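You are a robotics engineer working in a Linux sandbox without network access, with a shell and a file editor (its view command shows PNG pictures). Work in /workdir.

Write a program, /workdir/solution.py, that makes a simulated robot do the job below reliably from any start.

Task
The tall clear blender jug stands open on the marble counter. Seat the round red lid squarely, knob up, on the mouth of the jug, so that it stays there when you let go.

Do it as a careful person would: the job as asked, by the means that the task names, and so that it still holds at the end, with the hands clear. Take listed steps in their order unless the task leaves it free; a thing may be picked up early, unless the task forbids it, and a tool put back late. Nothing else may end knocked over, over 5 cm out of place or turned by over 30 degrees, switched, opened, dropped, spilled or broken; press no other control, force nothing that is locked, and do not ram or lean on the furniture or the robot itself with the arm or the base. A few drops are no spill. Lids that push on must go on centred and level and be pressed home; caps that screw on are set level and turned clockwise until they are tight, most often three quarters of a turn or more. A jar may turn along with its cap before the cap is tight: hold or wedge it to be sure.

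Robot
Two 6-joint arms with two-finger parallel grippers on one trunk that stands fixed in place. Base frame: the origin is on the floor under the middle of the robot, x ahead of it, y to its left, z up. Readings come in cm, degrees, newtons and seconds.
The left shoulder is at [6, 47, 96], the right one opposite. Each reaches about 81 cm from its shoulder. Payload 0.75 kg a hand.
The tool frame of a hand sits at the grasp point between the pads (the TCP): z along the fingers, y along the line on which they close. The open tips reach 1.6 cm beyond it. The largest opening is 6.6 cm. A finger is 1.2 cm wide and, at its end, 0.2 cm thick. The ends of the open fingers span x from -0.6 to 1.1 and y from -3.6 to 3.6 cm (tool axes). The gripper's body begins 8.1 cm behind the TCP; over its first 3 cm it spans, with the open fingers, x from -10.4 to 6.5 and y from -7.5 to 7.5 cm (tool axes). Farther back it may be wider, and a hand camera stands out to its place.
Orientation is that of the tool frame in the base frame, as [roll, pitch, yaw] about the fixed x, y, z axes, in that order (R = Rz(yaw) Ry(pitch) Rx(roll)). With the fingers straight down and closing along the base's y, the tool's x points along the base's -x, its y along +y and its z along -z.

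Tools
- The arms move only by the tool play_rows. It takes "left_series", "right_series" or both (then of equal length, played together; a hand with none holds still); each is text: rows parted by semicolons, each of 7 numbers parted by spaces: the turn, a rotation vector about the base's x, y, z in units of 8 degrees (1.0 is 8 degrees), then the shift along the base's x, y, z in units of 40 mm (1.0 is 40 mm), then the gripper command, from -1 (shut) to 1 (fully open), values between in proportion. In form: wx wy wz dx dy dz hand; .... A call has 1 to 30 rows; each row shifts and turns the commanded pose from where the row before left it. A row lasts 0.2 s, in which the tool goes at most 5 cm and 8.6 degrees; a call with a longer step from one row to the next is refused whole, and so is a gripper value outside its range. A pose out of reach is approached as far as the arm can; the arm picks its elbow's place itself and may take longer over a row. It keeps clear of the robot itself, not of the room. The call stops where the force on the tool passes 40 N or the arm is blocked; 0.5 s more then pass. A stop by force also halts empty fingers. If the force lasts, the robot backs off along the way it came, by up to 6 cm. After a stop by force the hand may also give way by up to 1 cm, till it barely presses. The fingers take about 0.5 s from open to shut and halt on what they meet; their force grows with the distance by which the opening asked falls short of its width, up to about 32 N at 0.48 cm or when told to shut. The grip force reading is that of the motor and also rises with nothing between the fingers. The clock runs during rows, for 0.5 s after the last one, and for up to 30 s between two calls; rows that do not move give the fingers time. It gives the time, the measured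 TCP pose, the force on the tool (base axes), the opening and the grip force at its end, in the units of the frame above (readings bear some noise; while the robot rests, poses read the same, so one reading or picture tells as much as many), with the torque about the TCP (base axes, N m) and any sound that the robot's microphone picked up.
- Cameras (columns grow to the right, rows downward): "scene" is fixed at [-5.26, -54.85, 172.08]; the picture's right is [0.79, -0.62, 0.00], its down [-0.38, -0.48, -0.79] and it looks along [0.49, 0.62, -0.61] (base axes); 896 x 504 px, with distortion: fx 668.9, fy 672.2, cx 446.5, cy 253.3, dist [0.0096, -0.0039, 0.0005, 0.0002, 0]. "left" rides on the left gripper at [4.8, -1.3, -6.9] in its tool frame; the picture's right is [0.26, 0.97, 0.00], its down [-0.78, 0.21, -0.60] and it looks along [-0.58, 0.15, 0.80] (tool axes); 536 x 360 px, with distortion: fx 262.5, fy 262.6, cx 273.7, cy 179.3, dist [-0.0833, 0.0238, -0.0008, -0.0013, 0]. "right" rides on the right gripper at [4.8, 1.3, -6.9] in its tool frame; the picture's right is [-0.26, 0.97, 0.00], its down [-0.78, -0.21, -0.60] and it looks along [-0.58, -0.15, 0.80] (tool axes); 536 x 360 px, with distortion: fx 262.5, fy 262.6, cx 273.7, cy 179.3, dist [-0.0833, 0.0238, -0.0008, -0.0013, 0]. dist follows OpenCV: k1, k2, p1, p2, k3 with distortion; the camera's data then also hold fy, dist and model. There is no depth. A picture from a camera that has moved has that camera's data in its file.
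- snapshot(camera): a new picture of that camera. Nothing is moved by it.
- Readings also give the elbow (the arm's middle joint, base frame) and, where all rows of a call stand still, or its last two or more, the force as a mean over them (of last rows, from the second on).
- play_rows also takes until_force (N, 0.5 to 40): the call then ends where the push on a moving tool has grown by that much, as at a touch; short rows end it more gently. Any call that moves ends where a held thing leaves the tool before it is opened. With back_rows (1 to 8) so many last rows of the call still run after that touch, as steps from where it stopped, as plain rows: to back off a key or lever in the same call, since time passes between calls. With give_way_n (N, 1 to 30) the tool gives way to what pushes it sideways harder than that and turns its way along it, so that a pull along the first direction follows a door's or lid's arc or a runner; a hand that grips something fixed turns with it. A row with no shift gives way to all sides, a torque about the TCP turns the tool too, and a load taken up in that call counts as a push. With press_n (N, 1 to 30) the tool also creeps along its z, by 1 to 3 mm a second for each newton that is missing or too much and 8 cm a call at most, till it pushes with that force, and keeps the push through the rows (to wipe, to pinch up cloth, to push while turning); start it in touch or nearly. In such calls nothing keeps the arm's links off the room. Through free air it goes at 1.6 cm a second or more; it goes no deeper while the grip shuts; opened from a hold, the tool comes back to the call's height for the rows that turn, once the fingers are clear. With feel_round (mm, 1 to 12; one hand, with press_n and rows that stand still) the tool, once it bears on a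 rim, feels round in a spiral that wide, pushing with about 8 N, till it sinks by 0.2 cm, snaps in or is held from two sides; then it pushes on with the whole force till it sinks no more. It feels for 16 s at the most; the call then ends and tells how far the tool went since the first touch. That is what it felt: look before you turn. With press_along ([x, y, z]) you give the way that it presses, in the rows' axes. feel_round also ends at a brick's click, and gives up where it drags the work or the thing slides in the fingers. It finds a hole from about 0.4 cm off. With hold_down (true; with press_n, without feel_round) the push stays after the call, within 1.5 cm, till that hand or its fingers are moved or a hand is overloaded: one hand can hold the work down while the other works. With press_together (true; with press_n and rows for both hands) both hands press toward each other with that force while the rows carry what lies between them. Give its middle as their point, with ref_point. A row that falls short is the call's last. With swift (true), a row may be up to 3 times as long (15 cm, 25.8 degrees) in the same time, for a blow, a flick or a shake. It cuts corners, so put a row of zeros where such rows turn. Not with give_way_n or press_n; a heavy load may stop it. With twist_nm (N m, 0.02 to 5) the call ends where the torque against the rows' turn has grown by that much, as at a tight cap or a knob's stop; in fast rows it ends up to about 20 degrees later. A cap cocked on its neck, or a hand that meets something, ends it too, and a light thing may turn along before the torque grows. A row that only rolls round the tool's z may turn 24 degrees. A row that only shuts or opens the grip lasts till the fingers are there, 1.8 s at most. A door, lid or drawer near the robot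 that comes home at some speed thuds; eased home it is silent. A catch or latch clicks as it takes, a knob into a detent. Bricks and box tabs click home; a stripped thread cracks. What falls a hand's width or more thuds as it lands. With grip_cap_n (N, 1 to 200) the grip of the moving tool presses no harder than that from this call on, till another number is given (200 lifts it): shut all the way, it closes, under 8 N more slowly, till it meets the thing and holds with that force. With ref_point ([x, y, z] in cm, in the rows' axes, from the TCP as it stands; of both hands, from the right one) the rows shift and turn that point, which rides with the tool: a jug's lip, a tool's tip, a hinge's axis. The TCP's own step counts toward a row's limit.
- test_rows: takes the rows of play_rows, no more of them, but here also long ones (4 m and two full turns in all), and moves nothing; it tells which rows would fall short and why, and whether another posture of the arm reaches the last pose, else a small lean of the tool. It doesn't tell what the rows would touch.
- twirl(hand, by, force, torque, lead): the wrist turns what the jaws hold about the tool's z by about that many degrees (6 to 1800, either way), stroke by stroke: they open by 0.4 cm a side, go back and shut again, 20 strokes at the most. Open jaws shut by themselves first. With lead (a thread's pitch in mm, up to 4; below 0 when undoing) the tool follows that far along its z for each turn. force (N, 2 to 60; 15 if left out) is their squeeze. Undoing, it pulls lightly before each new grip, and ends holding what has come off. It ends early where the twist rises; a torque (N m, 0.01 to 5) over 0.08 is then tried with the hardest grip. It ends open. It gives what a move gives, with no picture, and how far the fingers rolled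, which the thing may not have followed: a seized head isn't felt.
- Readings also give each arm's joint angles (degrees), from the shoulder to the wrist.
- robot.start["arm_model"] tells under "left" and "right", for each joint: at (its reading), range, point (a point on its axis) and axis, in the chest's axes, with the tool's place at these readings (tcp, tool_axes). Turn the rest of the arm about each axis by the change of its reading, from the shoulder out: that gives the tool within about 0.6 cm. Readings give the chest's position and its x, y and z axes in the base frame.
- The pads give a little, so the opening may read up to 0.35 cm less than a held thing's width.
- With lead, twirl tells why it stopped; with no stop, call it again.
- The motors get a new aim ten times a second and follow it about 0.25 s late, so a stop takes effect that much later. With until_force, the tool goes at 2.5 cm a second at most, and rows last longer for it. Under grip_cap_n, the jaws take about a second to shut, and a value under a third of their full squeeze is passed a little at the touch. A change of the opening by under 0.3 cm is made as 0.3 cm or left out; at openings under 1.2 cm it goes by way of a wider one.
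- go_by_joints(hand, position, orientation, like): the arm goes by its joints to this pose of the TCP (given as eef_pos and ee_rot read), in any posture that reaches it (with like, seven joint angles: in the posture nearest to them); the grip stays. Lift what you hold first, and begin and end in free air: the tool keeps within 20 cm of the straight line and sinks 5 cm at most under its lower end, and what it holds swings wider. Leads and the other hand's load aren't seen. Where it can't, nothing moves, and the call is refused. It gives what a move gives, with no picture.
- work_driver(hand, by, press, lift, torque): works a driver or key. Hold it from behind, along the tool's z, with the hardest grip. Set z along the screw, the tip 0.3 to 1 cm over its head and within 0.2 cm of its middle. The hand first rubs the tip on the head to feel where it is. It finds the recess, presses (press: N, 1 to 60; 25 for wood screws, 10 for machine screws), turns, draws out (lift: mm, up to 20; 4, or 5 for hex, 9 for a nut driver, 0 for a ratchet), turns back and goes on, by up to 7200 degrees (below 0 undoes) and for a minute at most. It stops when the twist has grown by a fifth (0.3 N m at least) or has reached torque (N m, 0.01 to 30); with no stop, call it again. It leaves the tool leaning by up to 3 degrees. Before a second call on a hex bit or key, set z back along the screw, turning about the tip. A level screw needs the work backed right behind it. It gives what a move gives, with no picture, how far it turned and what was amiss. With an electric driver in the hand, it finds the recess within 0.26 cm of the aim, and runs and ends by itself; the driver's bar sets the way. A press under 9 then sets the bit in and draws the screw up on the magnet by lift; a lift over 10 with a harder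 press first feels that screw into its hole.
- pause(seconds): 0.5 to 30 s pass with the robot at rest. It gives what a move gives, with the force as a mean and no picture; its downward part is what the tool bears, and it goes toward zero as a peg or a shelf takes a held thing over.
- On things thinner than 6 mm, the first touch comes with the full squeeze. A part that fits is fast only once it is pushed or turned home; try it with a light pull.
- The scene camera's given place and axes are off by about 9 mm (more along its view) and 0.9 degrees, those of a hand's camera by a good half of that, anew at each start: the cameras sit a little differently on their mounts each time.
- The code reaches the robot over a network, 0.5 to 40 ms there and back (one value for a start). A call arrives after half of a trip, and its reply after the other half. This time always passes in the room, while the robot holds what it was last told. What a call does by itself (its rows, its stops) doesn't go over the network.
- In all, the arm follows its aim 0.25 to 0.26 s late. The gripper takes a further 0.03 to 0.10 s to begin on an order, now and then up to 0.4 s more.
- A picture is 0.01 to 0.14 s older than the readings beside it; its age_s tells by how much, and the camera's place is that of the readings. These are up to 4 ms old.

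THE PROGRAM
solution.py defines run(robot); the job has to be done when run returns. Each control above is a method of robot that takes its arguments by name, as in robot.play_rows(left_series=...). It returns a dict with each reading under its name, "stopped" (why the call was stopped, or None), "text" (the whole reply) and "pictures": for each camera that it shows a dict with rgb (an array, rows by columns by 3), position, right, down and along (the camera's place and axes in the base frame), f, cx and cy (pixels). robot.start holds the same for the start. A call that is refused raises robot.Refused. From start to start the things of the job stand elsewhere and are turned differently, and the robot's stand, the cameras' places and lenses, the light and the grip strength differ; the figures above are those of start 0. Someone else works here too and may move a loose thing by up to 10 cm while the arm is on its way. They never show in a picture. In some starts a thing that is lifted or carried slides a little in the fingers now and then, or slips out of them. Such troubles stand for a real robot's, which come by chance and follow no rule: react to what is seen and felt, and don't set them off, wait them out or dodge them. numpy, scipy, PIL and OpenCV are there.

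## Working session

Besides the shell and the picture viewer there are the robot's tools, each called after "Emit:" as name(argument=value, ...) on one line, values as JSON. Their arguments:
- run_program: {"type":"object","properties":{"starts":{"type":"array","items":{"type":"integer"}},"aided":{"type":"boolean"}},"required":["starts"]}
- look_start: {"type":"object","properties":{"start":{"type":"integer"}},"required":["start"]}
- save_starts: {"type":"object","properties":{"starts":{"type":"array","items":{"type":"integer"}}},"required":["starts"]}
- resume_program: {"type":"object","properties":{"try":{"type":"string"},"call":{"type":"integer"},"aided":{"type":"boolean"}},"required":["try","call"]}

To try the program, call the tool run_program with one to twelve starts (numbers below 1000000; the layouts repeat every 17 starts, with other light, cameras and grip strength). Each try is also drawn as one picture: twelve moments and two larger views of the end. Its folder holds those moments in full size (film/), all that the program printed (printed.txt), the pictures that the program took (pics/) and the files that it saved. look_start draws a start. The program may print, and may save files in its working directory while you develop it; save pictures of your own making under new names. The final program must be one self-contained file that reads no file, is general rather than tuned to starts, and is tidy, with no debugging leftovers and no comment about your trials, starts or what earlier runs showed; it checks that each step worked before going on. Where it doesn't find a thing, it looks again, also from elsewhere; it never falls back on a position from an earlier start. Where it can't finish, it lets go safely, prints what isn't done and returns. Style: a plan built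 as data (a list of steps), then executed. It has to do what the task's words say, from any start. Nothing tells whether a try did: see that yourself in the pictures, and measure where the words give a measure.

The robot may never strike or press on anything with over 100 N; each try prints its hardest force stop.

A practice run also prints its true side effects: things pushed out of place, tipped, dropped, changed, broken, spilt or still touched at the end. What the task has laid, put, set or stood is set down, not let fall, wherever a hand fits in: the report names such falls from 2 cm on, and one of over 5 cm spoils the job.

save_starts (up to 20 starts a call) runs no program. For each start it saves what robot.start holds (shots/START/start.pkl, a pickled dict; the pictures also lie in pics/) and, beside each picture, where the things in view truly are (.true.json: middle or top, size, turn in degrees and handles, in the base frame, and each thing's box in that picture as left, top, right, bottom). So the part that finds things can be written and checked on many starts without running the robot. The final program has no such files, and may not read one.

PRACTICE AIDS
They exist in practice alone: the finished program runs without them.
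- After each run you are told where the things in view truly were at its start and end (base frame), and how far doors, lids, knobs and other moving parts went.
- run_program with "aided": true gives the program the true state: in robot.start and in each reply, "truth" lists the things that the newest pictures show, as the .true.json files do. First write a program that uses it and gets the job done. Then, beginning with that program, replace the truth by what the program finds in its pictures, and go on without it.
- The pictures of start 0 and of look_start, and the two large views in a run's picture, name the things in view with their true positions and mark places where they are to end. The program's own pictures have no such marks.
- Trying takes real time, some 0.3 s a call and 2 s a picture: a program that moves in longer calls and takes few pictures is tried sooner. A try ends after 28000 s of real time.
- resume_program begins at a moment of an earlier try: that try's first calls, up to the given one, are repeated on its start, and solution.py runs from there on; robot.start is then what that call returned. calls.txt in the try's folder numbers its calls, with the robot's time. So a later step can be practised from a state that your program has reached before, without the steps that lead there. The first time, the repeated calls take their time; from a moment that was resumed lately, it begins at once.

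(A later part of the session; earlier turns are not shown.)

Emit:
run_program(starts=[8,2,6,1,4,9], aided=true)

```text
start 8: the program ran to its end; ended at 163 s after 151 calls; force stops 1, the hardest at 40 N; side effects: none; picture: runs/016_start8/film.png
truly, at the start (base frame, cm): blender lid middle [50.8, -8.8, 92.0], turned -173.0 degrees; blender jug middle [50.2, 12.7, 100.3], turned 17.0 degrees; wine bottle cap middle [50.5, -39.5, 121.1], turned -90.0 degrees; wine bottle middle [50.5, -39.5, 106.3], turned -90.0 degrees; wine cooler middle [50.5, -39.5, 99.5], turned -90.0 degrees; kitchen roll middle [50.0, -27.0, 102.7], turned -90.0 degrees; pale green towel middle [50.3, 51.5, 90.7], its own corners [[41.8, 73.2, 90.7], [41.8, 29.8, 90.7], [58.8, 29.9, 90.7], [58.7, 73.1, 90.7]], 100% lying open; white tray middle [50.3, 52.5, 91.3], turned -90.0 degrees; kitchen roll stand middle [50.0, -27.0, 106.7], turned -90.0 degrees; mini oven door middle [63.3, 51.2, 106.1], turned to 0.0 degrees (shut 0.0, open 80.0); air fryer timer middle [64.7, -39.5, 114.0], turned to 0.0 degrees (shut 0.0, open 240.0); mini oven heat dial middle [62.2, 30.7, 111.0], turned to 0.0 degrees (shut 0.0, open 250.0); sandwich press switch middle [66.0, 40.0, 119.1], turned to -0.0 degrees (shut 0.0, open 20.0); mini oven mode dial middle [62.2, 30.7, 104.0], turned to 0.0 degrees (shut 0.0, open 120.0); air fryer heat dial middle [64.7, -29.5, 114.0], turned to 0.0 degrees (shut 0.0, open 270.0); mini oven timer middle [62.2, 30.7, 97.0], turned to 0.0 degrees (shut 0.0, open 240.0)
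truly, at the end (base frame, cm): blender lid middle [50.8, 10.9, 112.5], turned -85.0 degrees; blender jug middle [50.3, 12.7, 100.3], turned 17.0 degrees; kitchen roll middle [50.0, -27.0, 102.7], turned -90.0 degrees; wine bottle cap middle [50.5, -39.5, 121.1], turned -90.0 degrees; wine bottle middle [50.5, -39.5, 106.3], turned -90.0 degrees; kitchen roll stand middle [50.0, -27.0, 106.7], turned -90.0 degrees; wine cooler middle [50.5, -39.5, 99.5], turned -90.0 degrees
truly, parts that move: mini oven door turns from 0 (shut) to 80 (open) degrees: 0 at the start, 0 to 0 on the way, 0 at the end; air fryer timer turns from 0 (shut) to 240 (open) degrees: 0 at the start, 0 to 0 on the way, 0 at the end; mini oven heat dial turns from 0 (shut) to 250 (open) degrees: 0 at the start, 0 to 0 on the way, 0 at the end; sandwich press switch turns from 0 (shut) to 20 (open) degrees: -0 at the start, -0 to -0 on the way, -0 at the end; mini oven mode dial turns from 0 (shut) to 120 (open) degrees: 0 at the start, 0 to 0 on the way, 0 at the end; air fryer heat dial turns from 0 (shut) to 270 (open) degrees: 0 at the start, 0 to 0 on the way, 0 at the end; mini oven timer turns from 0 (shut) to 240 (open) degrees: 0 at the start, 0 to 0 on the way, 0 at the end; microwave stop key slides from 0 (shut) to 3 (open) mm: -0 at the start, -0 to -0 on the way, -0 at the end
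The lid is pressed home on the jug.

start 2: the program ran to its end; ended at 174 s after 167 calls; force stops 1, the hardest at 40 N; side effects: none; picture: runs/016_start2/film.png
truly, at the start (base frame, cm): blender lid middle [47.0, -8.0, 92.0], turned -102.0 degrees; blender jug middle [47.4, 11.6, 100.3], turned -180.0 degrees; wine bottle middle [45.5, -44.5, 106.3], turned -90.0 degrees; wine cooler middle [45.5, -44.5, 99.5], turned -90.0 degrees; kitchen roll middle [45.0, -32.0, 102.7], turned -90.0 degrees; kitchen roll stand middle [45.0, -32.0, 106.7], turned -90.0 degrees; pale green towel middle [45.3, 46.5, 90.7], its own corners [[36.8, 68.2, 90.7], [36.8, 24.8, 90.7], [53.8, 24.9, 90.7], [53.7, 68.1, 90.7]], 100% lying open; white tray middle [45.3, 47.5, 91.3], turned -90.0 degrees; mini oven door middle [58.3, 46.2, 106.1], turned to 0.0 degrees (shut 0.0, open 80.0); air fryer heat dial middle [59.7, -34.5, 114.0], turned to 0.0 degrees (shut 0.0, open 270.0); sandwich press switch middle [61.0, 35.0, 119.1], turned to -0.0 degrees (shut 0.0, open 20.0); mini oven heat dial middle [57.2, 25.7, 111.0], turned to 0.0 degrees (shut 0.0, open 250.0); mini oven mode dial middle [57.2, 25.7, 104.0], turned to 0.0 degrees (shut 0.0, open 120.0); mini oven timer middle [57.2, 25.7, 97.0], turned to 0.0 degrees (shut 0.0, open 240.0); microwave start key middle [57.6, -19.8, 106.5], slid to -0.0 (shut 0.0, open 0.3); microwave stop key middle [57.6, -19.8, 102.5], slid to -0.0 (shut 0.0, open 0.3)
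truly, at the end (base frame, cm): blender lid middle [47.4, 13.5, 112.5], turned -30.0 degrees; blender jug middle [47.4, 11.6, 100.3], turned -180.0 degrees; kitchen roll middle [45.0, -32.0, 102.7], turned -90.0 degrees; kitchen roll stand middle [45.0, -32.0, 106.7], turned -90.0 degrees; wine cooler middle [45.5, -44.5, 99.5], turned -90.0 degrees
truly, parts that move: mini oven door turns from 0 (shut) to 80 (open) degrees: 0 at the start, 0 to 0 on the way, 0 at the end; air fryer heat dial turns from 0 (shut) to 270 (open) degrees: 0 at the start, 0 to 0 on the way, 0 at the end; sandwich press switch turns from 0 (shut) to 20 (open) degrees: -0 at the start, -0 to -0 on the way, -0 at the end; mini oven heat dial turns from 0 (shut) to 250 (open) degrees: 0 at the start, 0 to 0 on the way, 0 at the end; mini oven mode dial turns from 0 (shut) to 120 (open) degrees: 0 at the start, 0 to 0 on the way, 0 at the end; mini oven timer turns from 0 (shut) to 240 (open) degrees: 0 at the start, 0 to 0 on the way, 0 at the end; microwave start key slides from 0 (shut) to 3 (open) mm: -0 at the start, -0 to -0 on the way, -0 at the end; microwave stop key slides from 0 (shut) to 3 (open) mm: -0 at the start, -0 to -0 on the way, -0 at the end
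Could not pick up the lid: the lid has moved.
The lid is pressed home on the jug.

start 6: the program ran to its end; ended at 137 s after 121 calls; force stops 1, the hardest at 40 N; side effects: none; picture: runs/016_start6/film.png
truly, at the start (base frame, cm): blender lid middle [38.8, -19.9, 92.0], turned -101.0 degrees; blender jug middle [42.0, 1.6, 100.3], turned 169.0 degrees; wine bottle cap middle [40.5, -49.5, 121.1], turned -90.0 degrees; wine bottle middle [40.5, -49.5, 106.3], turned -90.0 degrees; kitchen roll middle [40.0, -37.0, 102.7], turned -90.0 degrees; wine cooler middle [40.5, -49.5, 99.5], turned -90.0 degrees; kitchen roll stand middle [40.0, -37.0, 106.7], turned -90.0 degrees; air fryer timer middle [54.7, -49.5, 114.0], turned to 0.0 degrees (shut 0.0, open 240.0); mini oven door middle [53.3, 41.2, 106.1], turned to 0.0 degrees (shut 0.0, open 80.0); air fryer heat dial middle [54.7, -39.5, 114.0], turned to 0.0 degrees (shut 0.0, open 270.0); pale green towel middle [40.3, 41.5, 90.7], its own corners [[31.8, 63.2, 90.7], [31.8, 19.8, 90.7], [48.8, 19.9, 90.7], [48.7, 63.1, 90.7]], 100% lying open; white tray middle [40.3, 42.5, 91.3], turned -90.0 degrees; microwave start key middle [52.6, -24.8, 106.5], slid to -0.0 (shut 0.0, open 0.3); microwave stop key middle [52.6, -24.8, 102.5], slid to -0.0 (shut 0.0, open 0.3); mini oven heat dial middle [52.2, 20.7, 111.0], turned to 0.0 degrees (shut 0.0, open 250.0); air fryer basket middle [61.4, -44.5, 97.8], slid to 0.0 (shut 0.0, open 19.0)
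truly, at the end (base frame, cm): blender lid middle [42.4, 3.5, 112.5], turned -22.0 degrees; blender jug middle [42.0, 1.6, 100.3], turned 169.0 degrees; kitchen roll middle [40.0, -37.0, 102.7], turned -90.0 degrees; kitchen roll stand middle [40.0, -37.0, 106.7], turned -90.0 degrees; wine bottle cap middle [40.5, -49.5, 121.1], turned -90.0 degrees; wine bottle middle [40.5, -49.5, 106.3], turned -90.0 degrees; wine cooler middle [40.5, -49.5, 99.5], turned -90.0 degrees; pale green towel middle [40.3, 41.5, 90.7], its own corners [[31.8, 63.2, 90.7], [31.8, 19.8, 90.7], [48.8, 19.9, 90.7], [48.7, 63.1, 90.7]], 100% lying open; white tray middle [40.3, 42.5, 91.3], turned -90.0 degrees; microwave start key middle [52.6, -24.8, 106.5], slid to -0.0 (shut 0.0, open 0.3); mini oven heat dial middle [52.2, 20.7, 111.0], turned to 0.0 degrees (shut 0.0, open 250.0); microwave stop key middle [52.6, -24.8, 102.5], slid to -0.0 (shut 0.0, open 0.3); mini oven mode dial middle [52.2, 20.7, 104.0], turned to 0.0 degrees (shut 0.0, open 120.0); microwave time dial middle [52.2, -24.8, 95.8], turned to 0.0 degrees (shut 0.0, open 300.0); air fryer heat dial middle [54.7, -39.5, 114.0], turned to 0.0 degrees (shut 0.0, open 270.0)
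truly, parts that move: air fryer timer turns from 0 (shut) to 240 (open) degrees: 0 at the start, 0 to 0 on the way, 0 at the end; mini oven door turns from 0 (shut) to 80 (open) degrees: 0 at the start, 0 to 0 on the way, 0 at the end; air fryer heat dial turns from 0 (shut) to 270 (open) degrees: 0 at the start, 0 to 0 on the way, 0 at the end; microwave start key slides from 0 (shut) to 3 (open) mm: -0 at the start, -0 to -0 on the way, -0 at the end; microwave stop key slides from 0 (shut) to 3 (open) mm: -0 at the start, -0 to -0 on the way, -0 at the end; mini oven heat dial turns from 0 (shut) to 250 (open) degrees: 0 at the start, 0 to 0 on the way, 0 at the end; air fryer basket slides from 0 (shut) to 190 (open) mm: 0 at the start, 0 to 0 on the way, 0 at the end; mini oven mode dial turns from 0 (shut) to 120 (open) degrees: 0 at the start, 0 to 0 on the way, 0 at the end
The lid is pressed home on the jug.

start 1: the program ran to its end; ended at 165 s after 147 calls; force stops 1, the hardest at 40 N; side effects: none; picture: runs/016_start1/film.png
truly, at the start (base frame, cm): blender lid middle [50.2, -14.4, 92.0], turned 86.0 degrees; blender jug middle [47.8, 4.6, 100.3], turned 87.0 degrees; wine bottle cap middle [50.5, -49.5, 121.1], turned -90.0 degrees; wine bottle middle [50.5, -49.5, 106.3], turned -90.0 degrees; kitchen roll middle [50.0, -37.0, 102.7], turned -90.0 degrees; wine cooler middle [50.5, -49.5, 99.5], turned -90.0 degrees; kitchen roll stand middle [50.0, -37.0, 106.7], turned -90.0 degrees; pale green towel middle [50.3, 41.5, 90.7], its own corners [[41.8, 63.2, 90.7], [41.8, 19.8, 90.7], [58.8, 19.9, 90.7], [58.7, 63.1, 90.7]], 100% lying open; white tray middle [50.3, 42.5, 91.3], turned -90.0 degrees; mini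 oven door middle [63.3, 41.2, 106.1], turned to 0.0 degrees (shut 0.0, open 80.0); air fryer heat dial middle [64.7, -39.5, 114.0], turned to 0.0 degrees (shut 0.0, open 270.0); sandwich press switch middle [66.0, 30.0, 119.1], turned to -0.0 degrees (shut 0.0, open 20.0); microwave start key middle [62.6, -24.8, 106.5], slid to -0.0 (shut 0.0, open 0.3); water box tap button middle [40.4, 80.5, 95.7], slid to -0.0 (shut 0.0, open 0.4); microwave stop key middle [62.6, -24.8, 102.5], slid to -0.0 (shut 0.0, open 0.3); water box middle [50.0, 80.5, 104.5], turned -90.0 degrees
truly, at the end (base frame, cm): blender lid middle [49.7, 4.5, 112.5], turned 162.0 degrees; blender jug middle [47.8, 4.6, 100.3], turned 87.0 degrees; kitchen roll middle [50.0, -37.0, 102.7], turned -90.0 degrees; kitchen roll stand middle [50.0, -37.0, 106.7], turned -90.0 degrees
truly, parts that move: mini oven door turns from 0 (shut) to 80 (open) degrees: 0 at the start, 0 to 0 on the way, 0 at the end; air fryer heat dial turns from 0 (shut) to 270 (open) degrees: 0 at the start, 0 to 0 on the way, 0 at the end; sandwich press switch turns from 0 (shut) to 20 (open) degrees: -0 at the start, -0 to -0 on the way, -0 at the end; microwave start key slides from 0 (shut) to 3 (open) mm: -0 at the start, -0 to -0 on the way, -0 at the end; water box tap button slides from 0 (shut) to 4 (open) mm: -0 at the start, -0 to -0 on the way, -0 at the end; microwave stop key slides from 0 (shut) to 3 (open) mm: -0 at the start, -0 to -0 on the way, -0 at the end; mini oven heat dial turns from 0 (shut) to 250 (open) degrees: 0 at the start, 0 to 0 on the way, 0 at the end; mini oven mode dial turns from 0 (shut) to 120 (open) degrees: 0 at the start, 0 to 0 on the way, 0 at the end
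Could not pick up the lid: the lid has moved.
The lid is pressed home on the jug.

start 4: the program ran to its end; ended at 266 s after 243 calls; force stops 3, the hardest at 40 N; side effects: none; picture: runs/016_start4/film.png
truly, at the start (base frame, cm): blender lid middle [44.3, -14.0, 92.0], turned -11.0 degrees; blender jug middle [44.9, 2.9, 100.3], turned 89.0 degrees; wine bottle middle [45.5, -44.5, 106.3], turned -90.0 degrees; wine cooler middle [45.5, -44.5, 99.5], turned -90.0 degrees; kitchen roll middle [45.0, -32.0, 102.7], turned -90.0 degrees; kitchen roll stand middle [45.0, -32.0, 106.7], turned -90.0 degrees; pale green towel middle [45.3, 46.5, 90.7], its own corners [[36.8, 68.2, 90.7], [36.8, 24.8, 90.7], [53.8, 24.9, 90.7], [53.7, 68.1, 90.7]], 100% lying open; white tray middle [45.3, 47.5, 91.3], turned -90.0 degrees; air fryer timer middle [59.7, -44.5, 114.0], turned to 0.0 degrees (shut 0.0, open 240.0); mini oven door middle [58.3, 46.2, 106.1], turned to 0.0 degrees (shut 0.0, open 80.0); air fryer heat dial middle [59.7, -34.5, 114.0], turned to 0.0 degrees (shut 0.0, open 270.0); sandwich press switch middle [61.0, 35.0, 119.1], turned to -0.0 degrees (shut 0.0, open 20.0); mini oven heat dial middle [57.2, 25.7, 111.0], turned to 0.0 degrees (shut 0.0, open 250.0); mini oven mode dial middle [57.2, 25.7, 104.0], turned to 0.0 degrees (shut 0.0, open 120.0); mini oven timer middle [57.2, 25.7, 97.0], turned to 0.0 degrees (shut 0.0, open 240.0); microwave start key middle [57.6, -19.8, 106.5], slid to -0.0 (shut 0.0, open 0.3)
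truly, at the end (base frame, cm): blender lid middle [47.0, 2.8, 112.5], turned 70.0 degrees; blender jug middle [45.0, 2.8, 100.3], turned 90.0 degrees; kitchen roll middle [45.0, -32.0, 102.7], turned -90.0 degrees; kitchen roll stand middle [45.0, -32.0, 106.7], turned -90.0 degrees; wine bottle cap middle [45.5, -44.5, 121.1], turned -90.0 degrees; wine bottle middle [45.5, -44.5, 106.3], turned -90.0 degrees; wine cooler middle [45.5, -44.5, 99.5], turned -90.0 degrees
truly, parts that move: air fryer timer turns from 0 (shut) to 240 (open) degrees: 0 at the start, 0 to 0 on the way, 0 at the end; mini oven door turns from 0 (shut) to 80 (open) degrees: 0 at the start, 0 to 0 on the way, 0 at the end; air fryer heat dial turns from 0 (shut) to 270 (open) degrees: 0 at the start, 0 to 0 on the way, 0 at the end; sandwich press switch turns from 0 (shut) to 20 (open) degrees: -0 at the start, -0 to -0 on the way, -0 at the end; mini oven heat dial turns from 0 (shut) to 250 (open) degrees: 0 at the start, 0 to 0 on the way, 0 at the end; mini oven mode dial turns from 0 (shut) to 120 (open) degrees: 0 at the start, 0 to 0 on the way, 0 at the end; mini oven timer turns from 0 (shut) to 240 (open) degrees: 0 at the start, 0 to 0 on the way, 0 at the end; microwave start key slides from 0 (shut) to 3 (open) mm: -0 at the start, -0 to -0 on the way, -0 at the end
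Could not pick up the lid: the lid has moved.
Could not seat the lid and press it home: the jug has moved.
The lid is pressed home on the jug.

start 9: the program ran to its end; ended at 162 s after 141 calls; force stops 1, the hardest at 40 N; side effects: none; picture: runs/016_start9/film.png
truly, at the start (base frame, cm): blender lid middle [45.5, -10.0, 92.0], turned 130.0 degrees; blender jug middle [46.4, 14.9, 100.3], turned 147.0 degrees; wine bottle cap middle [45.5, -39.5, 121.1], turned -90.0 degrees; wine bottle middle [45.5, -39.5, 106.3], turned -90.0 degrees; wine cooler middle [45.5, -39.5, 99.5], turned -90.0 degrees; kitchen roll middle [45.0, -27.0, 102.7], turned -90.0 degrees; pale green towel middle [45.3, 51.5, 90.7], its own corners [[36.8, 73.2, 90.7], [36.8, 29.8, 90.7], [53.8, 29.9, 90.7], [53.7, 73.1, 90.7]], 100% lying open; white tray middle [45.3, 52.5, 91.3], turned -90.0 degrees; mini oven door middle [58.3, 51.2, 106.1], turned to 0.0 degrees (shut 0.0, open 80.0); air fryer timer middle [59.7, -39.5, 114.0], turned to 0.0 degrees (shut 0.0, open 240.0); mini oven heat dial middle [57.2, 30.7, 111.0], turned to 0.0 degrees (shut 0.0, open 250.0); kitchen roll stand middle [45.0, -27.0, 106.7], turned -90.0 degrees; mini oven mode dial middle [57.2, 30.7, 104.0], turned to 0.0 degrees (shut 0.0, open 120.0); air fryer heat dial middle [59.7, -29.5, 114.0], turned to 0.0 degrees (shut 0.0, open 270.0); mini oven timer middle [57.2, 30.7, 97.0], turned to 0.0 degrees (shut 0.0, open 240.0); air fryer basket middle [66.4, -34.5, 97.8], slid to 0.0 (shut 0.0, open 19.0)
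truly, at the end (base frame, cm): blender lid middle [47.5, 16.6, 112.5], turned -151.0 degrees; blender jug middle [46.5, 14.9, 100.3], turned 148.0 degrees; kitchen roll middle [45.0, -27.0, 102.7], turned -90.0 degrees; wine bottle cap middle [45.5, -39.5, 121.1], turned -90.0 degrees; wine bottle middle [45.5, -39.5, 106.3], turned -90.0 degrees; kitchen roll stand middle [45.0, -27.0, 106.7], turned -90.0 degrees; wine cooler middle [45.5, -39.5, 99.5], turned -90.0 degrees
truly, parts that move: mini oven door turns from 0 (shut) to 80 (open) degrees: 0 at the start, 0 to 0 on the way, 0 at the end; air fryer timer turns from 0 (shut) to 240 (open) degrees: 0 at the start, 0 to 0 on the way, 0 at the end; mini oven heat dial turns from 0 (shut) to 250 (open) degrees: 0 at the start, 0 to 0 on the way, 0 at the end; mini oven mode dial turns from 0 (shut) to 120 (open) degrees: 0 at the start, 0 to 0 on the way, 0 at the end; air fryer heat dial turns from 0 (shut) to 270 (open) degrees: 0 at the start, 0 to 0 on the way, 0 at the end; mini oven timer turns from 0 (shut) to 240 (open) degrees: 0 at the start, 0 to 0 on the way, 0 at the end; air fryer basket slides from 0 (shut) to 190 (open) mm: 0 at the start, 0 to 0 on the way, 0 at the end; microwave start key slides from 0 (shut) to 3 (open) mm: -0 at the start, -0 to -0 on the way, -0 at the end
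The lid is pressed home on the jug.
```

```bash
cd /workdir && for s in 8 2 6 1 4 9; do echo "== $s"; grep -E "^(OVER|RIM|JUGSCORE|SETBACK|SURVEY)|HEARD|STOP" runs/016_start$s/trace.txt | sed -e 's/  */ /g' -e 's/stopped in row.*//' | cut -c1-150; done
```

```text
== 8
JUGSCORE 0.62 [ 50.36 10.14 110.8 0. 0. ]
SURVEY [50.3 -9.8 90. ] [ 50.7 9.9 110.5]
JUGSCORE 0.65 [ 5.0160e+01 1.1480e+01 1.1119e+02 -9.0000e-02 4.0000e-02]
RIM [ 50.36 11.77 111.03] [-5.4 2.1]
JUGSCORE 0.64 [ 5.0730e+01 1.1850e+01 1.1091e+02 -9.0000e-02 4.0000e-02]
RIM [ 50.53 11.86 110.9 ] [-5.9 2. ]
OVER [-2.07 2.53 7.91] true [-3.77 3.86 7.6 ] turn [2.8 2.9 0.2] kept [67. 0.71]
OVER [0.23 0.04 2.79] true [0.33 0.06 2.7 ] turn [ 1.4 -0.8 0.2] kept [43. 0.65]
OVER [ 0.05 -0.09 2.95] true [ 0.13 -0.04 2.9 ] turn [-0.1 -0.3 -0. ] kept [43. 0.68]
OVER [ 0.04 -0.11 2.95] true [ 0.13 -0.14 2.9 ] turn [-0.4 -0.1 -0. ] kept [43. 0.67]
OVER [0.25 0.66 1.12] true [0.33 0.56 1.1 ] turn [-0. -0.1 0. ] kept [38. 0.68]
OVER [0.41 0.46 0.06] true [0.53 0.26 0.1 ] turn [ 0.1 -0.1 0. ] kept [28. 0.71]
 #121 127.1 l by [0. 0. 0.] at [50.85, 11.58, 113.87] p45.2 F [-2.4, 1.8, -3.3] J [66, -1, 53] op 4.6 23 STOP 
OVER [ 0.21 0.64 -0. ] true [0.33 0.46 0. ] turn [ 0.5 -0.2 0.1] kept [28. 0.72]
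OVER [0.01 0.83 1.17] true [0.13 0.66 1.2 ] turn [ 0.2 -0.4 0. ] kept [38. 0.75]
OVER [-0.14 0.13 1.13] true [-0.07 -0.04 1.1 ] turn [-0.1 -0.2 0. ] kept [36. 0.7]
OVER [0.06 0.05 0.15] true [ 0.13 -0.14 0.2 ] turn [ 0.2 -0. 0. ] kept [28. 0.67]
 #141 147.7 l by [0. 0. 0.] at [50.46, 10.98, 113.74] p51.6 F [16.4, -13.2, 33.0] J [75, -2, 41] op 4.6 23 HEARD snap
== 2
JUGSCORE 0.62 [ 48.34 14.42 110.18 0. 0. ]
SURVEY [47.8 -7.2 90. ] [ 48.2 14. 110.5]
SETBACK in take the lid has moved
JUGSCORE 0.60 [ 48.33 14.41 110.17 0. 0. ]
SURVEY [49.8 -2. 90. ] [ 48.2 14. 110.5]
JUGSCORE 0.61 [ 4.775e+01 1.403e+01 1.097e+02 -5.000e-02 5.000e-02]
RIM [ 47.42 13.9 109.8 ] [-2.9 3. ]
JUGSCORE 0.56 [ 4.7660e+01 1.3930e+01 1.0973e+02 -5.0000e-02 5.0000e-02]
RIM [ 47.47 13.95 109.73] [-3.1 2.9]
OVER [-3.08 2.48 6.51] true [-2.9 2.65 6.4 ] turn [ 0.3 1.4 -0.1] kept [44. 0.74]
OVER [-0.31 -0.11 2.91] true [-0.2 0.05 2.8 ] turn [ 0.6 -0.4 0.1] kept [23. 0.69]
OVER [-0.31 -0.15 2.9 ] true [-0.2 0.05 2.8 ] turn [ 0.7 -0.4 0.1] kept [23. 0.68]
OVER [0.17 0.4 1.5 ] true [0.3 0.45 1.4 ] turn [-0.6 -0.4 -0. ] kept [19. 0.51]
OVER [0.19 0.31 0.24] true [0.3 0.45 0.1 ] turn [-0.3 -0.5 0. ] kept [13. 0.51]
 #134 139.1 l by [0. 0. 0.] at [47.13, 15.23, 115.11] p48.3 F [-2.6, 3.1, -3.8] J [82, 2, 46] op 4.54 27 STOP 
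OVER [0.05 0.52 0.14] true [0.2 0.65 0. ] turn [ 0.5 -0.5 0.1] kept [13. 0.71]
OVER [-0.08 0.6 1.67] true [0.1 0.75 1.5 ] turn [ 0.4 -0.5 0. ] kept [21. 0.66]
OVER [-0.21 -0.35 1.38] true [-0.1 -0.15 1.3 ] turn [ 0.1 0.1 -0. ] kept [19. 0.59]
OVER [-0.12 -0.17 0.24] true [ 0. -0.05 0.2 ] turn [ 0.3 -0.3 0. ] kept [13. 0.63]
 #159 161.2 l by [0. 0. 0.] at [46.85, 14.71, 115.03] p53.1 F [11.9, -10.3, 25.3] J [87, 0, 39] op 4.54 18 HEARD snap
== 6
JUGSCORE 0.59 [ 42. 4.08 111.56 0. 0. ]
SURVEY [ 38.1 -20.5 90. ] [ 42.1 3.4 110.5]
JUGSCORE 0.63 [ 4.1560e+01 3.8300e+00 1.1042e+02 -0.0000e+00 2.0000e-02]
RIM [ 41.75 4.1 110.26] [-0.6 1. ]
JUGSCORE 0.63 [ 4.1600e+01 3.8600e+00 1.1036e+02 -1.0000e-02 2.0000e-02]
RIM [ 41.94 4.22 110.14] [-1.1 0.8]
OVER [-3.21 3.74 5.53] true [-2.77 4.09 5.4 ] turn [ 1.8 -1.2 0.1] kept [58. 0.73]
OVER [-0.35 -0.19 3.08] true [-0.07 -0.01 2.9 ] turn [-0. -0.3 0. ] kept [36. 0.73]
OVER [-0.31 -0.23 3.06] true [-0.07 -0.11 2.9 ] turn [-0.2 -0.3 0. ] kept [36. 0.72]
OVER [0.01 0.6 1.31] true [0.23 0.69 1.2 ] turn [-0.8 -0.7 -0. ] kept [33. 0.73]
OVER [0.19 0.43 1.29] true [0.43 0.49 1.2 ] turn [0. 0. 0.] kept [33. 0.76]
OVER [0.11 0.45 0.16] true [0.33 0.49 0.1 ] turn [-0. 0.1 -0. ] kept [24. 0.76]
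 #92 103.5 l by [0. 0. 0.] at [41.97, 4.7, 115.67] p50.1 F [-5.0, 7.8, -6.6] J [74, 0, 47] op 4.56 23 STOP 
OVER [-0.18 0.78 0.08] true [0.03 0.79 0. ] turn [ 0.4 -0.4 0. ] kept [24. 0.73]
OVER [-0.27 0.82 1.57] true [-0.07 0.89 1.5 ] turn [ 0.2 -0.7 0. ] kept [34. 0.7]
OVER [-0.19 0.02 1.33] true [0.03 0.09 1.2 ] turn [-0.2 -0.2 -0. ] kept [33. 0.67]
OVER [-0.13 -0.07 0.26] true [ 0.03 -0.01 0.2 ] turn [ 0.2 -0. 0. ] kept [23. 0.72]
 #112 122.7 l by [0. 0. 0.] at [41.7, 4.08, 115.63] p55.0 F [9.7, -12.8, 24.9] J [79, -2, 38] op 4.56 18 HEARD snap
== 1
JUGSCORE 0.54 [ 47.24 6.05 111.12 0. 0. ]
SURVEY [ 47.2 -12. 90. ] [ 47.1 6.8 110.5]
SETBACK in take the lid has moved
JUGSCORE 0.53 [ 47.27 5.97 111.2 0. 0. ]
SURVEY [ 46.5 -17.1 90. ] [ 47.1 6.8 110.5]
JUGSCORE 0.57 [ 5.1020e+01 5.4800e+00 1.0922e+02 -2.0000e-02 -2.0000e-02]
RIM [ 50.29 4.85 109.7 ] [-0.5 0.8]
JUGSCORE 0.63 [5.0000e+01 4.2200e+00 1.0995e+02 1.0000e-02 1.0000e-02]
RIM [ 49.81 4.26 110. ] [0.3 1.1]
JUGSCORE 0.63 [ 4.9830e+01 4.1900e+00 1.0999e+02 -0.0000e+00 1.0000e-02]
RIM [ 49.86 4.34 109.94] [-0.1 1.2]
OVER [-2.24 2.97 6.62] true [-2.75 2.6 6.6 ] turn [ 0.9 -0.3 0. ] kept [55. 0.72]
OVER [-0.03 -0.07 2.84] true [ 0.05 -0.1 2.8 ] turn [-0.3 -1.2 0. ] kept [34. 0.63]
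OVER [-0. -0.13 2.89] true [ 0.05 -0.1 2.8 ] turn [-0.1 -1.1 0. ] kept [34. 0.64]
OVER [0.33 0.49 1.11] true [0.35 0.4 1.1 ] turn [-0.4 -0.6 0. ] kept [30. 0.67]
OVER [0.37 0.53 0.13] true [0.35 0.5 0.1 ] turn [-0.3 -0.4 0. ] kept [20. 0.64]
 #116 129.2 l by [0. 0. 0.] at [49.08, 6.0, 114.84] p56.1 F [-1.6, 2.3, -2.2] J [72, 0, 37] op 4.6 23 STOP 
OVER [0.02 0.77 0.05] true [0.15 0.8 0. ] turn [ 0.4 -0.3 0. ] kept [20. 0.75]
OVER [-0.2 0.9 1.73] true [-0.05 0.9 1.7 ] turn [ 0.4 -0.5 0. ] kept [33. 0.67]
OVER [-0.08 0.11 1.2 ] true [0.05 0.1 1.2 ] turn [-0.3 -0.1 0. ] kept [28. 0.63]
OVER [-0.12 -0.05 0.19] true [-0.05 -0.1 0.2 ] turn [0.3 0. 0. ] kept [20. 0.77]
 #137 149.8 l by [0. 0. 0.] at [48.62, 5.45, 114.7] p62.7 F [16.5, -15.7, 32.9] J [79, -2, 25] op 4.62 23 HEARD snap
== 4
JUGSCORE 0.62 [ 45.72 3.66 111.22 0. 0. ]
SURVEY [ 43.6 -12.6 90. ] [ 46.4 4.4 110.5]
SETBACK in take the lid has moved
JUGSCORE 0.62 [ 46.07 4.07 110.86 0. 0. ]
SURVEY [ 49.5 -13.2 90. ] [ 46.4 4.4 110.5]
JUGSCORE 0.60 [ 4.7470e+01 3.3900e+00 1.1062e+02 -2.0000e-02 -1.0000e-02]
RIM [ 47.03 3.23 110.73] [-1. -0.2]
JUGSCORE 0.61 [ 4.6640e+01 2.9900e+00 1.1082e+02 -2.0000e-02 -0.0000e+00]
RIM [ 46.84 3.2 110.69] [-1.2 0. ]
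OVER [-3.2 2.43 7.39] true [-3.35 2.63 7.3 ] turn [2.7 3.1 0.1] kept [62. 0.7]
OVER [ 0.28 -0.31 3. ] true [ 0.25 -0.27 3. ] turn [-0.1 -0.2 -0. ] kept [38. 0.62]
OVER [ 0.37 -0.37 2.93] true [ 0.25 -0.27 2.9 ] turn [-0.1 -0.2 -0. ] kept [38. 0.63]
OVER [0.43 0.31 1.17] true [0.45 0.43 1.2 ] turn [-0.3 -1.1 -0. ] kept [31. 0.6]
OVER [0.5 0.22 0.13] true [0.45 0.33 0.1 ] turn [-0.3 -1.2 -0. ] kept [20. 0.59]
 #119 128.4 l by [0. 0. 0.] at [46.89, 4.9, 114.18] p49.3 F [-7.1, 7.6, -5.2] J [66, 2, 48] op 4.6 23 STOP 
OVER [0.09 0.57 0.04] true [0.05 0.7 0. ] turn [ 0.6 -0.7 0. ] kept [19. 0.51]
OVER [0.1 0.71 1.49] true [0.05 0.8 1.5 ] turn [ 0.1 -0.5 0. ] kept [33. 0.56]
OVER [-0.01 0.01 1.24] true [-0.05 0.1 1.2 ] turn [-0.2 -0.4 -0. ] kept [31. 0.57]
SETBACK in lid_over_rim the jug has moved
SETBACK in seat the jug has moved
JUGSCORE 0.63 [ 46.06 3.83 111.03 0. 0. ]
SURVEY [ 5.8 4. 83.3] [ 46.6 4.4 110.5]
JUGSCORE 0.58 [ 4.7830e+01 3.9500e+00 1.1026e+02 -3.0000e-02 -1.0000e-02]
RIM [ 46.91 3.18 110.69] [-0.9 -0.3]
JUGSCORE 0.59 [ 4.7290e+01 3.7400e+00 1.1045e+02 -5.0000e-02 -0.0000e+00]
RIM [ 46.93 3.19 110.69] [-1.4 -0. ]
OVER [-2.73 2.56 7.4 ] true [-3.25 2.4 7.2 ] turn [2.3 3.9 0.1] kept [49. 0.71]
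OVER [ 0.17 -0.23 2.9 ] true [ 0.15 -0.2 2.8 ] turn [ 0.7 -1. 0. ] kept [28. 0.59]
OVER [ 0.21 -0.26 2.83] true [ 0.25 -0.2 2.8 ] turn [ 0.7 -1.1 0. ] kept [28. 0.59]
OVER [0.28 0.36 1.63] true [0.35 0.4 1.6 ] turn [-0.6 -0.8 -0. ] kept [25. 0.59]
OVER [0.3 0.25 0.15] true [0.35 0.3 0.1 ] turn [-0.5 -1.1 -0. ] kept [15. 0.66]
 #216 233.5 l by [0. 0. 0.] at [47.06, 4.73, 113.9] p49.2 F [-6.7, 7.1, -6.5] J [66, 2, 48] op 4.62 23 STOP 
OVER [0.07 0.62 0.01] true [-0.05 0.6 0. ] turn [ 0.3 -0.7 0. ] kept [15. 0.62]
OVER [-0.02 0.72 1.52] true [-0.15 0.8 1.5 ] turn [ 0.1 -0.7 0. ] kept [24. 0.57]
OVER [ 0.05 -0.2 1.15] true [ 0.05 -0.1 1.1 ] turn [ 0.1 -0.2 0. ] kept [23. 0.53]
OVER [ 0.06 -0.3 0.22] true [ 0.05 -0.1 0.2 ] turn [-0.1 -0.9 -0. ] kept [15. 0.64]
 #235 252.3 l by [0. 0. 0.] at [46.99, 4.08, 113.7] p56.2 F [-2.4, 2.4, -3.4] J [74, 1, 35] op 4.62 23 STOP 
== 9
JUGSCORE 0.48 [ 47.22 17.27 109.01 0. 0. ]
JUGSCORE 0.49 [4.257e+01 1.505e+01 1.070e+02 1.100e-01 5.000e-02]
JUGSCORE 0.61 [ 4.717e+01 1.493e+01 1.121e+02 -1.000e-02 6.000e-02]
SURVEY [44.9 -8.4 90. ] [ 47.2 14.9 110.5]
JUGSCORE 0.64 [ 4.7300e+01 1.6980e+01 1.1039e+02 9.0000e-02 -6.0000e-02]
RIM [ 46.77 16.65 110.61] [ 5.3 -3.3]
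JUGSCORE 0.58 [ 4.7160e+01 1.6900e+01 1.1043e+02 9.0000e-02 -7.0000e-02]
RIM [ 46.68 16.63 110.63] [ 5. -3.1]
OVER [-4.37 3.38 5.92] true [-4.06 3.56 5.9 ] turn [ 4. -3.6 -0.5] kept [52. 0.73]
OVER [-0.23 -0.23 2.83] true [-0.16 -0.24 2.8 ] turn [-0.4 -0.9 -0. ] kept [31. 0.67]
OVER [-0.12 -0.33 2.89] true [-0.06 -0.24 2.9 ] turn [-0.4 -0.5 0. ] kept [31. 0.67]
OVER [0.08 0.69 0.98] true [0.14 0.66 1. ] turn [-1.1 -1.4 0. ] kept [26. 0.68]
OVER [0.29 0.49 1.29] true [0.24 0.46 1.3 ] turn [-0.1 0.4 0. ] kept [26. 0.66]
OVER [0.36 0.53 0.1 ] true [0.34 0.46 0.1 ] turn [-0.1 0.4 0. ] kept [17. 0.75]
 #107 124.4 l by [0. 0. 0.] at [46.71, 16.97, 116.07] p52.4 F [-6.4, 5.8, -7.1] J [88, -5, 41] op 4.56 27 STOP 
OVER [0.19 0.64 0.05] true [0.17 0.55 0. ] turn [ 0.2 -0.3 -0. ] kept [17. 0.77]
OVER [-0.03 0.67 1.53] true [-0.03 0.65 1.5 ] turn [ 0.1 -0.3 -0. ] kept [28. 0.66]
OVER [0.17 0.05 0.9 ] true [ 0.07 -0.05 0.9 ] turn [-0. 0. 0.] kept [25. 0.65]
OVER [0.05 0.08 0.18] true [-0.03 0.05 0.2 ] turn [ 0.2 -0.2 -0. ] kept [17. 0.78]
 #132 148.0 l by [0. 0. 0.] at [46.24, 16.56, 116.02] p58.8 F [14.2, -11.4, 33.4] J [94, -8, 31] op 4.56 23 HEARD snap
```

```bash
cd /workdir && for s in 8 1 4; do echo "== $s"; tac runs/016_start$s/trace.txt | grep -m1 -B16 -A4 "STEP press_home" | tac | sed -e 's/  */ /g' -e 's/stopped in row.*measured one//' | cut -c1-170; done; grep -A75 "SETBACK in seat" runs/016_start4/trace.txt | head -48 | sed -e 's/  */ /g' | cut -c1-150
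```

```text
== 8
 #135 138.6 l by [-0.02 0.12 -0.2 ] at [50.69, 10.95, 114.12] p45.4 F [5.4, -6.3, 8.2] J [65, -2, 53] op 4.6 
 #136 139.4 l by [-0.06 0.08 -0.16] at [50.67, 10.92, 113.98] p45.6 F [11.0, -9.8, 13.2] J [66, -2, 53] op 4.6 
 snap 40 #137 lid_over_rim right lid [ 50.9 10.7 112.7] 0 jug [50.77 10.84] 0
OVER [0.06 0.05 0.15] true [ 0.13 -0.14 0.2 ] turn [ 0.2 -0. 0. ] kept [28. 0.67]
STEP press_home left
 #138 141.8 l by [0. 0. 0.] at [50.66, 10.95, 113.97] p45.8 F [11.2, -10.1, 13.5] J [66, -2, 52] op 4.6 5 
 #139 143.8 l by [0. 0. 0.] at [50.58, 10.98, 113.92] p47.5 F [10.7, -10.7, 17.9] J [69, -2, 49] op 4.6 12 
 #140 145.7 l by [0. 0. 0.] at [50.46, 11.05, 113.85] p49.7 F [11.6, -10.0, 24.9] J [73, -2, 45] op 4.6 18 
 #141 147.7 l by [0. 0. 0.] at [50.46, 10.98, 113.74] p51.6 F [16.4, -13.2, 33.0] J [75, -2, 41] op 4.6 23 HEARD snap
 snap 41 #142 press_home right lid [ 50.8 10.9 112.5] 0 jug [50.77 10.84] 0
 #143 150.7 l by [0. 0. 0.] at [50.33, 11.13, 113.82] p49.4 F [-2.9, 1.1, 10.0] J [73, -2, 45] op 4.6 1 
STEP let_go left
 #144 152.0 l by [0. 0. 0.] at [50.32, 11.18, 113.78] p49.2 F [-7.6, 5.8, 7.3] J [73, -2, 46] op 6.61 
 #145 153.2 l by [0. 0. 4.] at [50.46, 11.23, 114.95] p45.8 F [-15.4, 10.7, -11.1] J [65, -2, 54] op 6.61 
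 #146 154.1 l by [-0.08 -0.03 1.7 ] at [50.4, 11.31, 116.64] p45.8 F [-15.5, 11.4, -12.3] J [61, -2, 58] op 6.61 
 #147 154.8 l by [-0.05 -0.08 0.68] at [50.42, 11.31, 117.39] p45.8 F [-14.8, 11.4, -12.9] J [59, -2, 59] op 6.61 
 #148 156.8 l by [-7.21 5.39 0. ] at [43.8, 16.29, 116.77] p44.5 F [13.0, -9.4, 9.7] J [82, -2, 54] op 6.61 
STEP confirm right
 snap 42 #149 confirm right lid [ 50.8 10.9 112.5] 0 jug [50.87 10.84] 0
 #150 160.0 l by [-32.8 11.71 -4.77] at [10.23, 27.94, 113.39] p26.8 F [1.6, -7.9, 4.8] J [114, -23, 93] op 6.61 
 #151 163.4 r by [-28.45 -26.67 -6.66] at [10.76, -28.36, 112.96] p26.1 F [2.0, 7.7, 8.0] J [115, -22, 92] op 6.61 
== 1
 #131 140.9 l by [-0.09 0.1 -0.08] at [49.05, 5.05, 114.89] p56.4 F [14.4, -14.0, 12.1] J [70, -1, 37] op 4.6 
 #132 141.7 l by [-0.06 0.06 -0.07] at [48.96, 5.11, 114.86] p56.6 F [14.3, -13.8, 12.7] J [71, -1, 37] op 4.6 
 snap 41 #133 lid_over_rim right lid [ 49.6 4.4 112.7] 0 jug [49.65 4.5 ] 0
OVER [-0.12 -0.05 0.19] true [-0.05 -0.1 0.2 ] turn [0.3 0. 0. ] kept [20. 0.77]
STEP press_home left
 #134 144.1 l by [0. 0. 0.] at [48.93, 5.13, 114.86] p56.8 F [14.4, -13.4, 13.2] J [71, -1, 37] op 4.6 5 
 #135 146.0 l by [0. 0. 0.] at [48.79, 5.29, 114.87] p58.6 F [13.6, -11.2, 17.4] J [74, -1, 33] op 4.6 12 
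 #136 147.9 l by [0. 0. 0.] at [48.61, 5.46, 114.82] p60.7 F [13.7, -12.5, 25.1] J [77, -1, 29] op 4.62 18 
 #137 149.8 l by [0. 0. 0.] at [48.62, 5.45, 114.7] p62.7 F [16.5, -15.7, 32.9] J [79, -2, 25] op 4.62 23 HEARD snap
 snap 42 #138 press_home right lid [ 49.4 4.6 112.6] 1 jug [49.55 4.6 ] 1
 #139 152.8 l by [0. 0. 0.] at [48.45, 5.66, 114.76] p60.4 F [-7.9, 7.9, 5.7] J [78, -1, 29] op 4.62 1 
STEP let_go left
 #140 154.1 l by [0. 0. 0.] at [48.37, 5.52, 114.33] p59.9 F [-5.7, 4.3, 9.1] J [77, -1, 30] op 6.59 
 #141 155.2 l by [0. 0. 4.] at [48.52, 5.41, 115.59] p56.2 F [-14.0, 13.4, -9.6] J [70, -1, 38] op 6.59 
 #142 156.1 l by [-0.09 0.07 1.64] at [48.41, 5.53, 117.11] p56.2 F [-14.6, 12.4, -11.6] J [67, -1, 41] op 6.59 
 #143 156.8 l by [-0.02 -0.01 0.73] at [48.36, 5.54, 117.98] p56.2 F [-14.3, 14.3, -12.0] J [65, 0, 43] op 6.59 
 #144 158.7 l by [-6.49 6.24 0. ] at [42.34, 11.17, 117.19] p55.0 F [12.7, -12.1, 8.3] J [88, -2, 39] op 6.59 
STEP confirm right
 snap 43 #145 confirm right lid [ 49.7 4.5 112.5] 0 jug [49.75 4.5 ] 0
 #146 161.7 l by [-31.34 16.83 -5.19] at [10.55, 28.03, 113.41] p26.9 F [-0.7, -8.6, 8.3] J [114, -23, 93] op 6.59 
 #147 164.8 r by [-28.04 -22.04 -6.2 ] at [10.8, -28.01, 112.85] p26.3 F [0.7, 9.7, 7.3] J [115, -22, 91] op 6.57 
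== 4
 #229 243.4 l by [-0.06 0.1 -0.2 ] at [47.19, 3.85, 114.04] p49.4 F [10.6, -8.7, 9.9] J [64, 1, 48] op 4.62 
 #230 244.1 l by [-0.06 0.12 -0.1 ] at [47.2, 3.84, 113.99] p49.7 F [14.0, -14.3, 12.6] J [64, 1, 48] op 4.62 
 snap 66 #231 lid_over_rim right lid [ 47. 2.7 112.7] 1 jug [46.95 2.8 ] 0
OVER [ 0.06 -0.3 0.22] true [ 0.05 -0.1 0.2 ] turn [-0.1 -0.9 -0. ] kept [15. 0.64]
STEP press_home left
 #232 246.5 l by [0. 0. 0.] at [47.17, 3.89, 113.95] p50.3 F [13.1, -14.8, 15.0] J [65, 1, 47] op 4.62 5 
 #233 248.4 l by [0. 0. 0.] at [47.08, 4.0, 113.9] p52.1 F [13.6, -13.5, 19.4] J [68, 1, 43] op 4.62 12 
 #234 250.3 l by [0. 0. 0.] at [46.94, 4.11, 113.86] p54.4 F [13.6, -14.1, 26.2] J [72, 1, 39] op 4.62 18 
 #235 252.3 l by [0. 0. 0.] at [46.99, 4.08, 113.7] p56.2 F [-2.4, 2.4, -3.4] J [74, 1, 35] op 4.62 23 STOP  HEARD snap
 snap 67 #236 press_home right lid [ 46.8 2.9 112.6] 0 jug [46.85 2.9 ] 0
 #237 255.2 l by [0. 0. 0.] at [47.07, 3.99, 113.66] p56.9 F [11.9, -10.9, 10.9] J [75, 1, 34] op 4.62 1 
STEP let_go left
 #238 256.9 l by [0. 0. 0.] at [47.08, 3.99, 113.66] p56.9 F [0.7, -0.1, -0.1] J [75, 1, 34] op 6.6 
 #239 258.0 l by [0. 0. 4.] at [46.82, 4.26, 116.86] p56.2 F [-9.9, 12.1, -10.6] J [68, 1, 41] op 6.6 
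 #240 259.9 l by [-6.12 6.6 0. ] at [41.2, 10.25, 116.5] p55.6 F [11.7, -11.6, 8.5] J [89, 2, 37] op 6.6 
STEP confirm right
 snap 68 #241 confirm right lid [ 47. 2.8 112.5] 0 jug [46.95 2.8 ] 0
 #242 262.9 l by [-30.2 17.75 -4.5 ] at [10.73, 28.02, 113.57] p26.7 F [1.2, -8.5, 7.9] J [113, -22, 92] op 6.6 
 #243 265.6 r by [-24.28 -21.24 -5.64] at [10.96, -27.97, 112.71] p25.9 F [-0.1, 7.6, 8.4] J [115, -21, 91] op 6.56 
SETBACK in seat the jug has moved
STEP clear_hands
STEP let_go right
 #137 142.3 r by [0. 0. 0.] at [35.66, -7.01, 118.91] p42.6 F [-1.3, -2.1, -1.5] J [72, 0, 62] op 6.56 
 #138 143.4 r by [0. 0. 4.] at [35.53, -7.24, 123.11] p42.6 F [-9.8, -14.1, -16.5] J [60, 0, 72] op 6.56 
 #139 145.3 r by [-5.43 -7.18 0. ] at [30.75, -13.83, 122.78] p42.1 F [8.6, 10.7, 13.7] J [79, 0, 69] op 6.56 
 #140 146.0 r by [0. 0. 0.] at [30.74, -13.84, 122.75] p42.0 F [9.2, 11.4, 11.4] J [79, 0, 69] op 6.56 
 #141 148.3 r by [-19.74 -14.16 -10.75] at [10.46, -28.4, 113.03] p26.7 F [1.0, 7.5, 8.2] J [115, -23, 92] op 6.56 
 #142 149.2 l by [0. 0. 2.5] at [46.66, 4.41, 116.7] p49.6 F [-14.0, 17.4, -14.6] J [60, 1, 53] op 4.6 
STEP set_on_deck left
 #143 151.2 l by [-8.8 9.57 0. ] at [38.16, 13.45, 116.41] p48.6 F [9.5, -11.7, 8.7] J [92, 1, 47] op 4.6 
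 snap 40 #144 check_hold left lid [ 38.1 12.2 114.8] 1 jug [46.85 2.9 ] 0
HOLD op 4.6 miss [ 0.27 0.04 -0.4 ] axis [-51.7 0.9]
 #145 154.9 l by [-29.6 -10.88 0.65] at [8.27, 3.25, 117.72] p50.0 F [4.2, 11.9, -10.4] J [91, -35, 60] op 4.6 
 snap 41 #146 check_hold left lid [ 6.7 1.5 115.4] 1 jug [46.85 2.9 ] 0
HOLD op 4.6 miss [ 0.33 0.03 -0.38] axis [-51.9 1. ]
 #147 158.1 l by [ 0.19 -0.56 -25.98] at [8.12, 2.67, 92.64] p50.8 F [-2.0, -3.6, 4.9] J [125, -80, 31] op 4.6 
 snap 42 #148 check_hold left lid [ 6.5 1.9 89.5] 3 jug [46.85 2.9 ] 0
HOLD op 4.6 miss [ 0.3 0.02 -0.4 ] axis [-51.9 1.1]
 #149 160.2 l by [0. 0. 0.] at [8.17, 2.68, 90.13] p50.9 F [-1.8, -3.0, 4.9] J [127, -89, 30] op 4.6 6 
 #150 162.4 l by [0. 0. 0.] at [8.14, 2.55, 88.63] p51.3 F [-1.8, -0.5, 10.5] J [127, -95, 30] op 4.6 6 
 #151 164.5 l by [0. 0. 0.] at [8.14, 2.55, 88.62] p51.4 F [-1.3, 1.7, 9.1] J [127, -96, 30] op 4.6 6 
STEP let_go left
 #152 166.6 l by [0. 0. 0.] at [8.12, 2.56, 88.6] p51.1 F [-0.8, -0.4, -1.5] J [127, -95, 30] op 6.6 
 #153 167.7 l by [0. 0. 4.] at [8.25, 3.2, 90.42] p48.9 F [1.4, 0.5, -9.2] J [126, -83, 30] op 6.6 
 #154 168.4 l by [-0.08 -0.38 1.31] at [8.14, 2.8, 91.68] p48.9 F [1.3, 1.9, -8.4] J [125, -78, 30] op 6.6 
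 #155 170.3 l by [-4.64 7.71 0. ] at [3.56, 9.85, 92.7] p50.1 F [-3.1, -12.8, -5.0] J [136, -76, 39] op 6.6 
 snap 43 #156 set_on_deck left lid [ 6.7 2.1 85.3] 0 jug [46.85 2.9 ] 0
 #157 172.3 l by [ 6.44 4.15 19.3 ] at [9.88, 13.81, 111.49] p49.6 F [-1.1, -1.7, -8.6] J [120, -38, 54] op 6.6 
 #158 174.0 l by [ 1.12 14.19 0.51] at [10.94, 28.05, 112.78] p25.8 F [-1.3, -0.9, -9.7] J [115, -21, 91] op 6.6 
 snap 44 #159 survey scene lid [ 6.7 2.1 85.3] 0 jug [46.85 2.9 ] 0
JUGSCORE 0.63 [ 46.06 3.83 111.03 0. 0. ]
SURVEY [ 5.8 4. 83.3] [ 46.6 4.4 110.5]
STEP watch_jug right
 #160 179.8 r by [25.02 21.68 5.3 ] at [35.02, -6.97, 117.43] p41.0 F [-10.3, -12.0, -11.1] J [74, -2, 62] op 6.56 
 snap 45 #161 find_rim right lid [ 6.7 2.1 85.3] 0 jug [46.85 2.9 ] 0
JUGSCORE 0.58 [ 4.7830e+01 3.9500e+00 1.1026e+02 -3.0000e-02 -1.0000e-02]
RIM [ 46.91 3.18 110.69] [-0.9 -0.3]
STEP take left -62 48
 #162 185.0 l by [-12.67 -10.12 -17.67] at [-1.24, 18.59, 95.98] p48.3 F [-1.4, -0.9, 6.9] J [143, -60, 54] op 6.6 
 snap 46 #163 take left lid [ 6.7 2.1 85.3] 0 jug [46.85 2.9 ] 0
 #164 186.6 l by [ 4.4 -4.64 -0.23] at [3.08, 14.2, 95.1] p47.9 F [3.7, 11.6, 0.4] J [141, -65, 43] op 6.6 
 snap 47 #165 take left lid [ 6.7 2.1 85.3] 0 jug [46.85 2.9 ] 0
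 #166 188.5 l by [ 3.64 -7.36 -3.77] at [6.56, 6.88, 91.3] p47.8 F [1.2, 12.7, 2.3] J [133, -79, 30] op 6.6 
 snap 48 #167 take left lid [ 6.7 2.1 85.3] 0 jug [46.85 2.9 ] 0
 #168 189.9 l by [ 2.11 -4.51 -2.12] at [8.62, 2.29, 89.02] p47.8 F [-1.3, 12.8, 3.0] J [125, -86, 26] op 6.6 
 #169 190.6 l by [0.03 0.05 0.1 ] at [8.68, 2.21, 88.99] p47.8 F [-0.2, 9.7, 2.8] J [125, -86, 26] op 6.6 
 #170 191.3 l by [-0. 0.09 0.11] at [8.72, 2.22, 88.97] p47.7 F [0.3, 4.5, -0.4] J [125, -86, 26] op 6.6 
```

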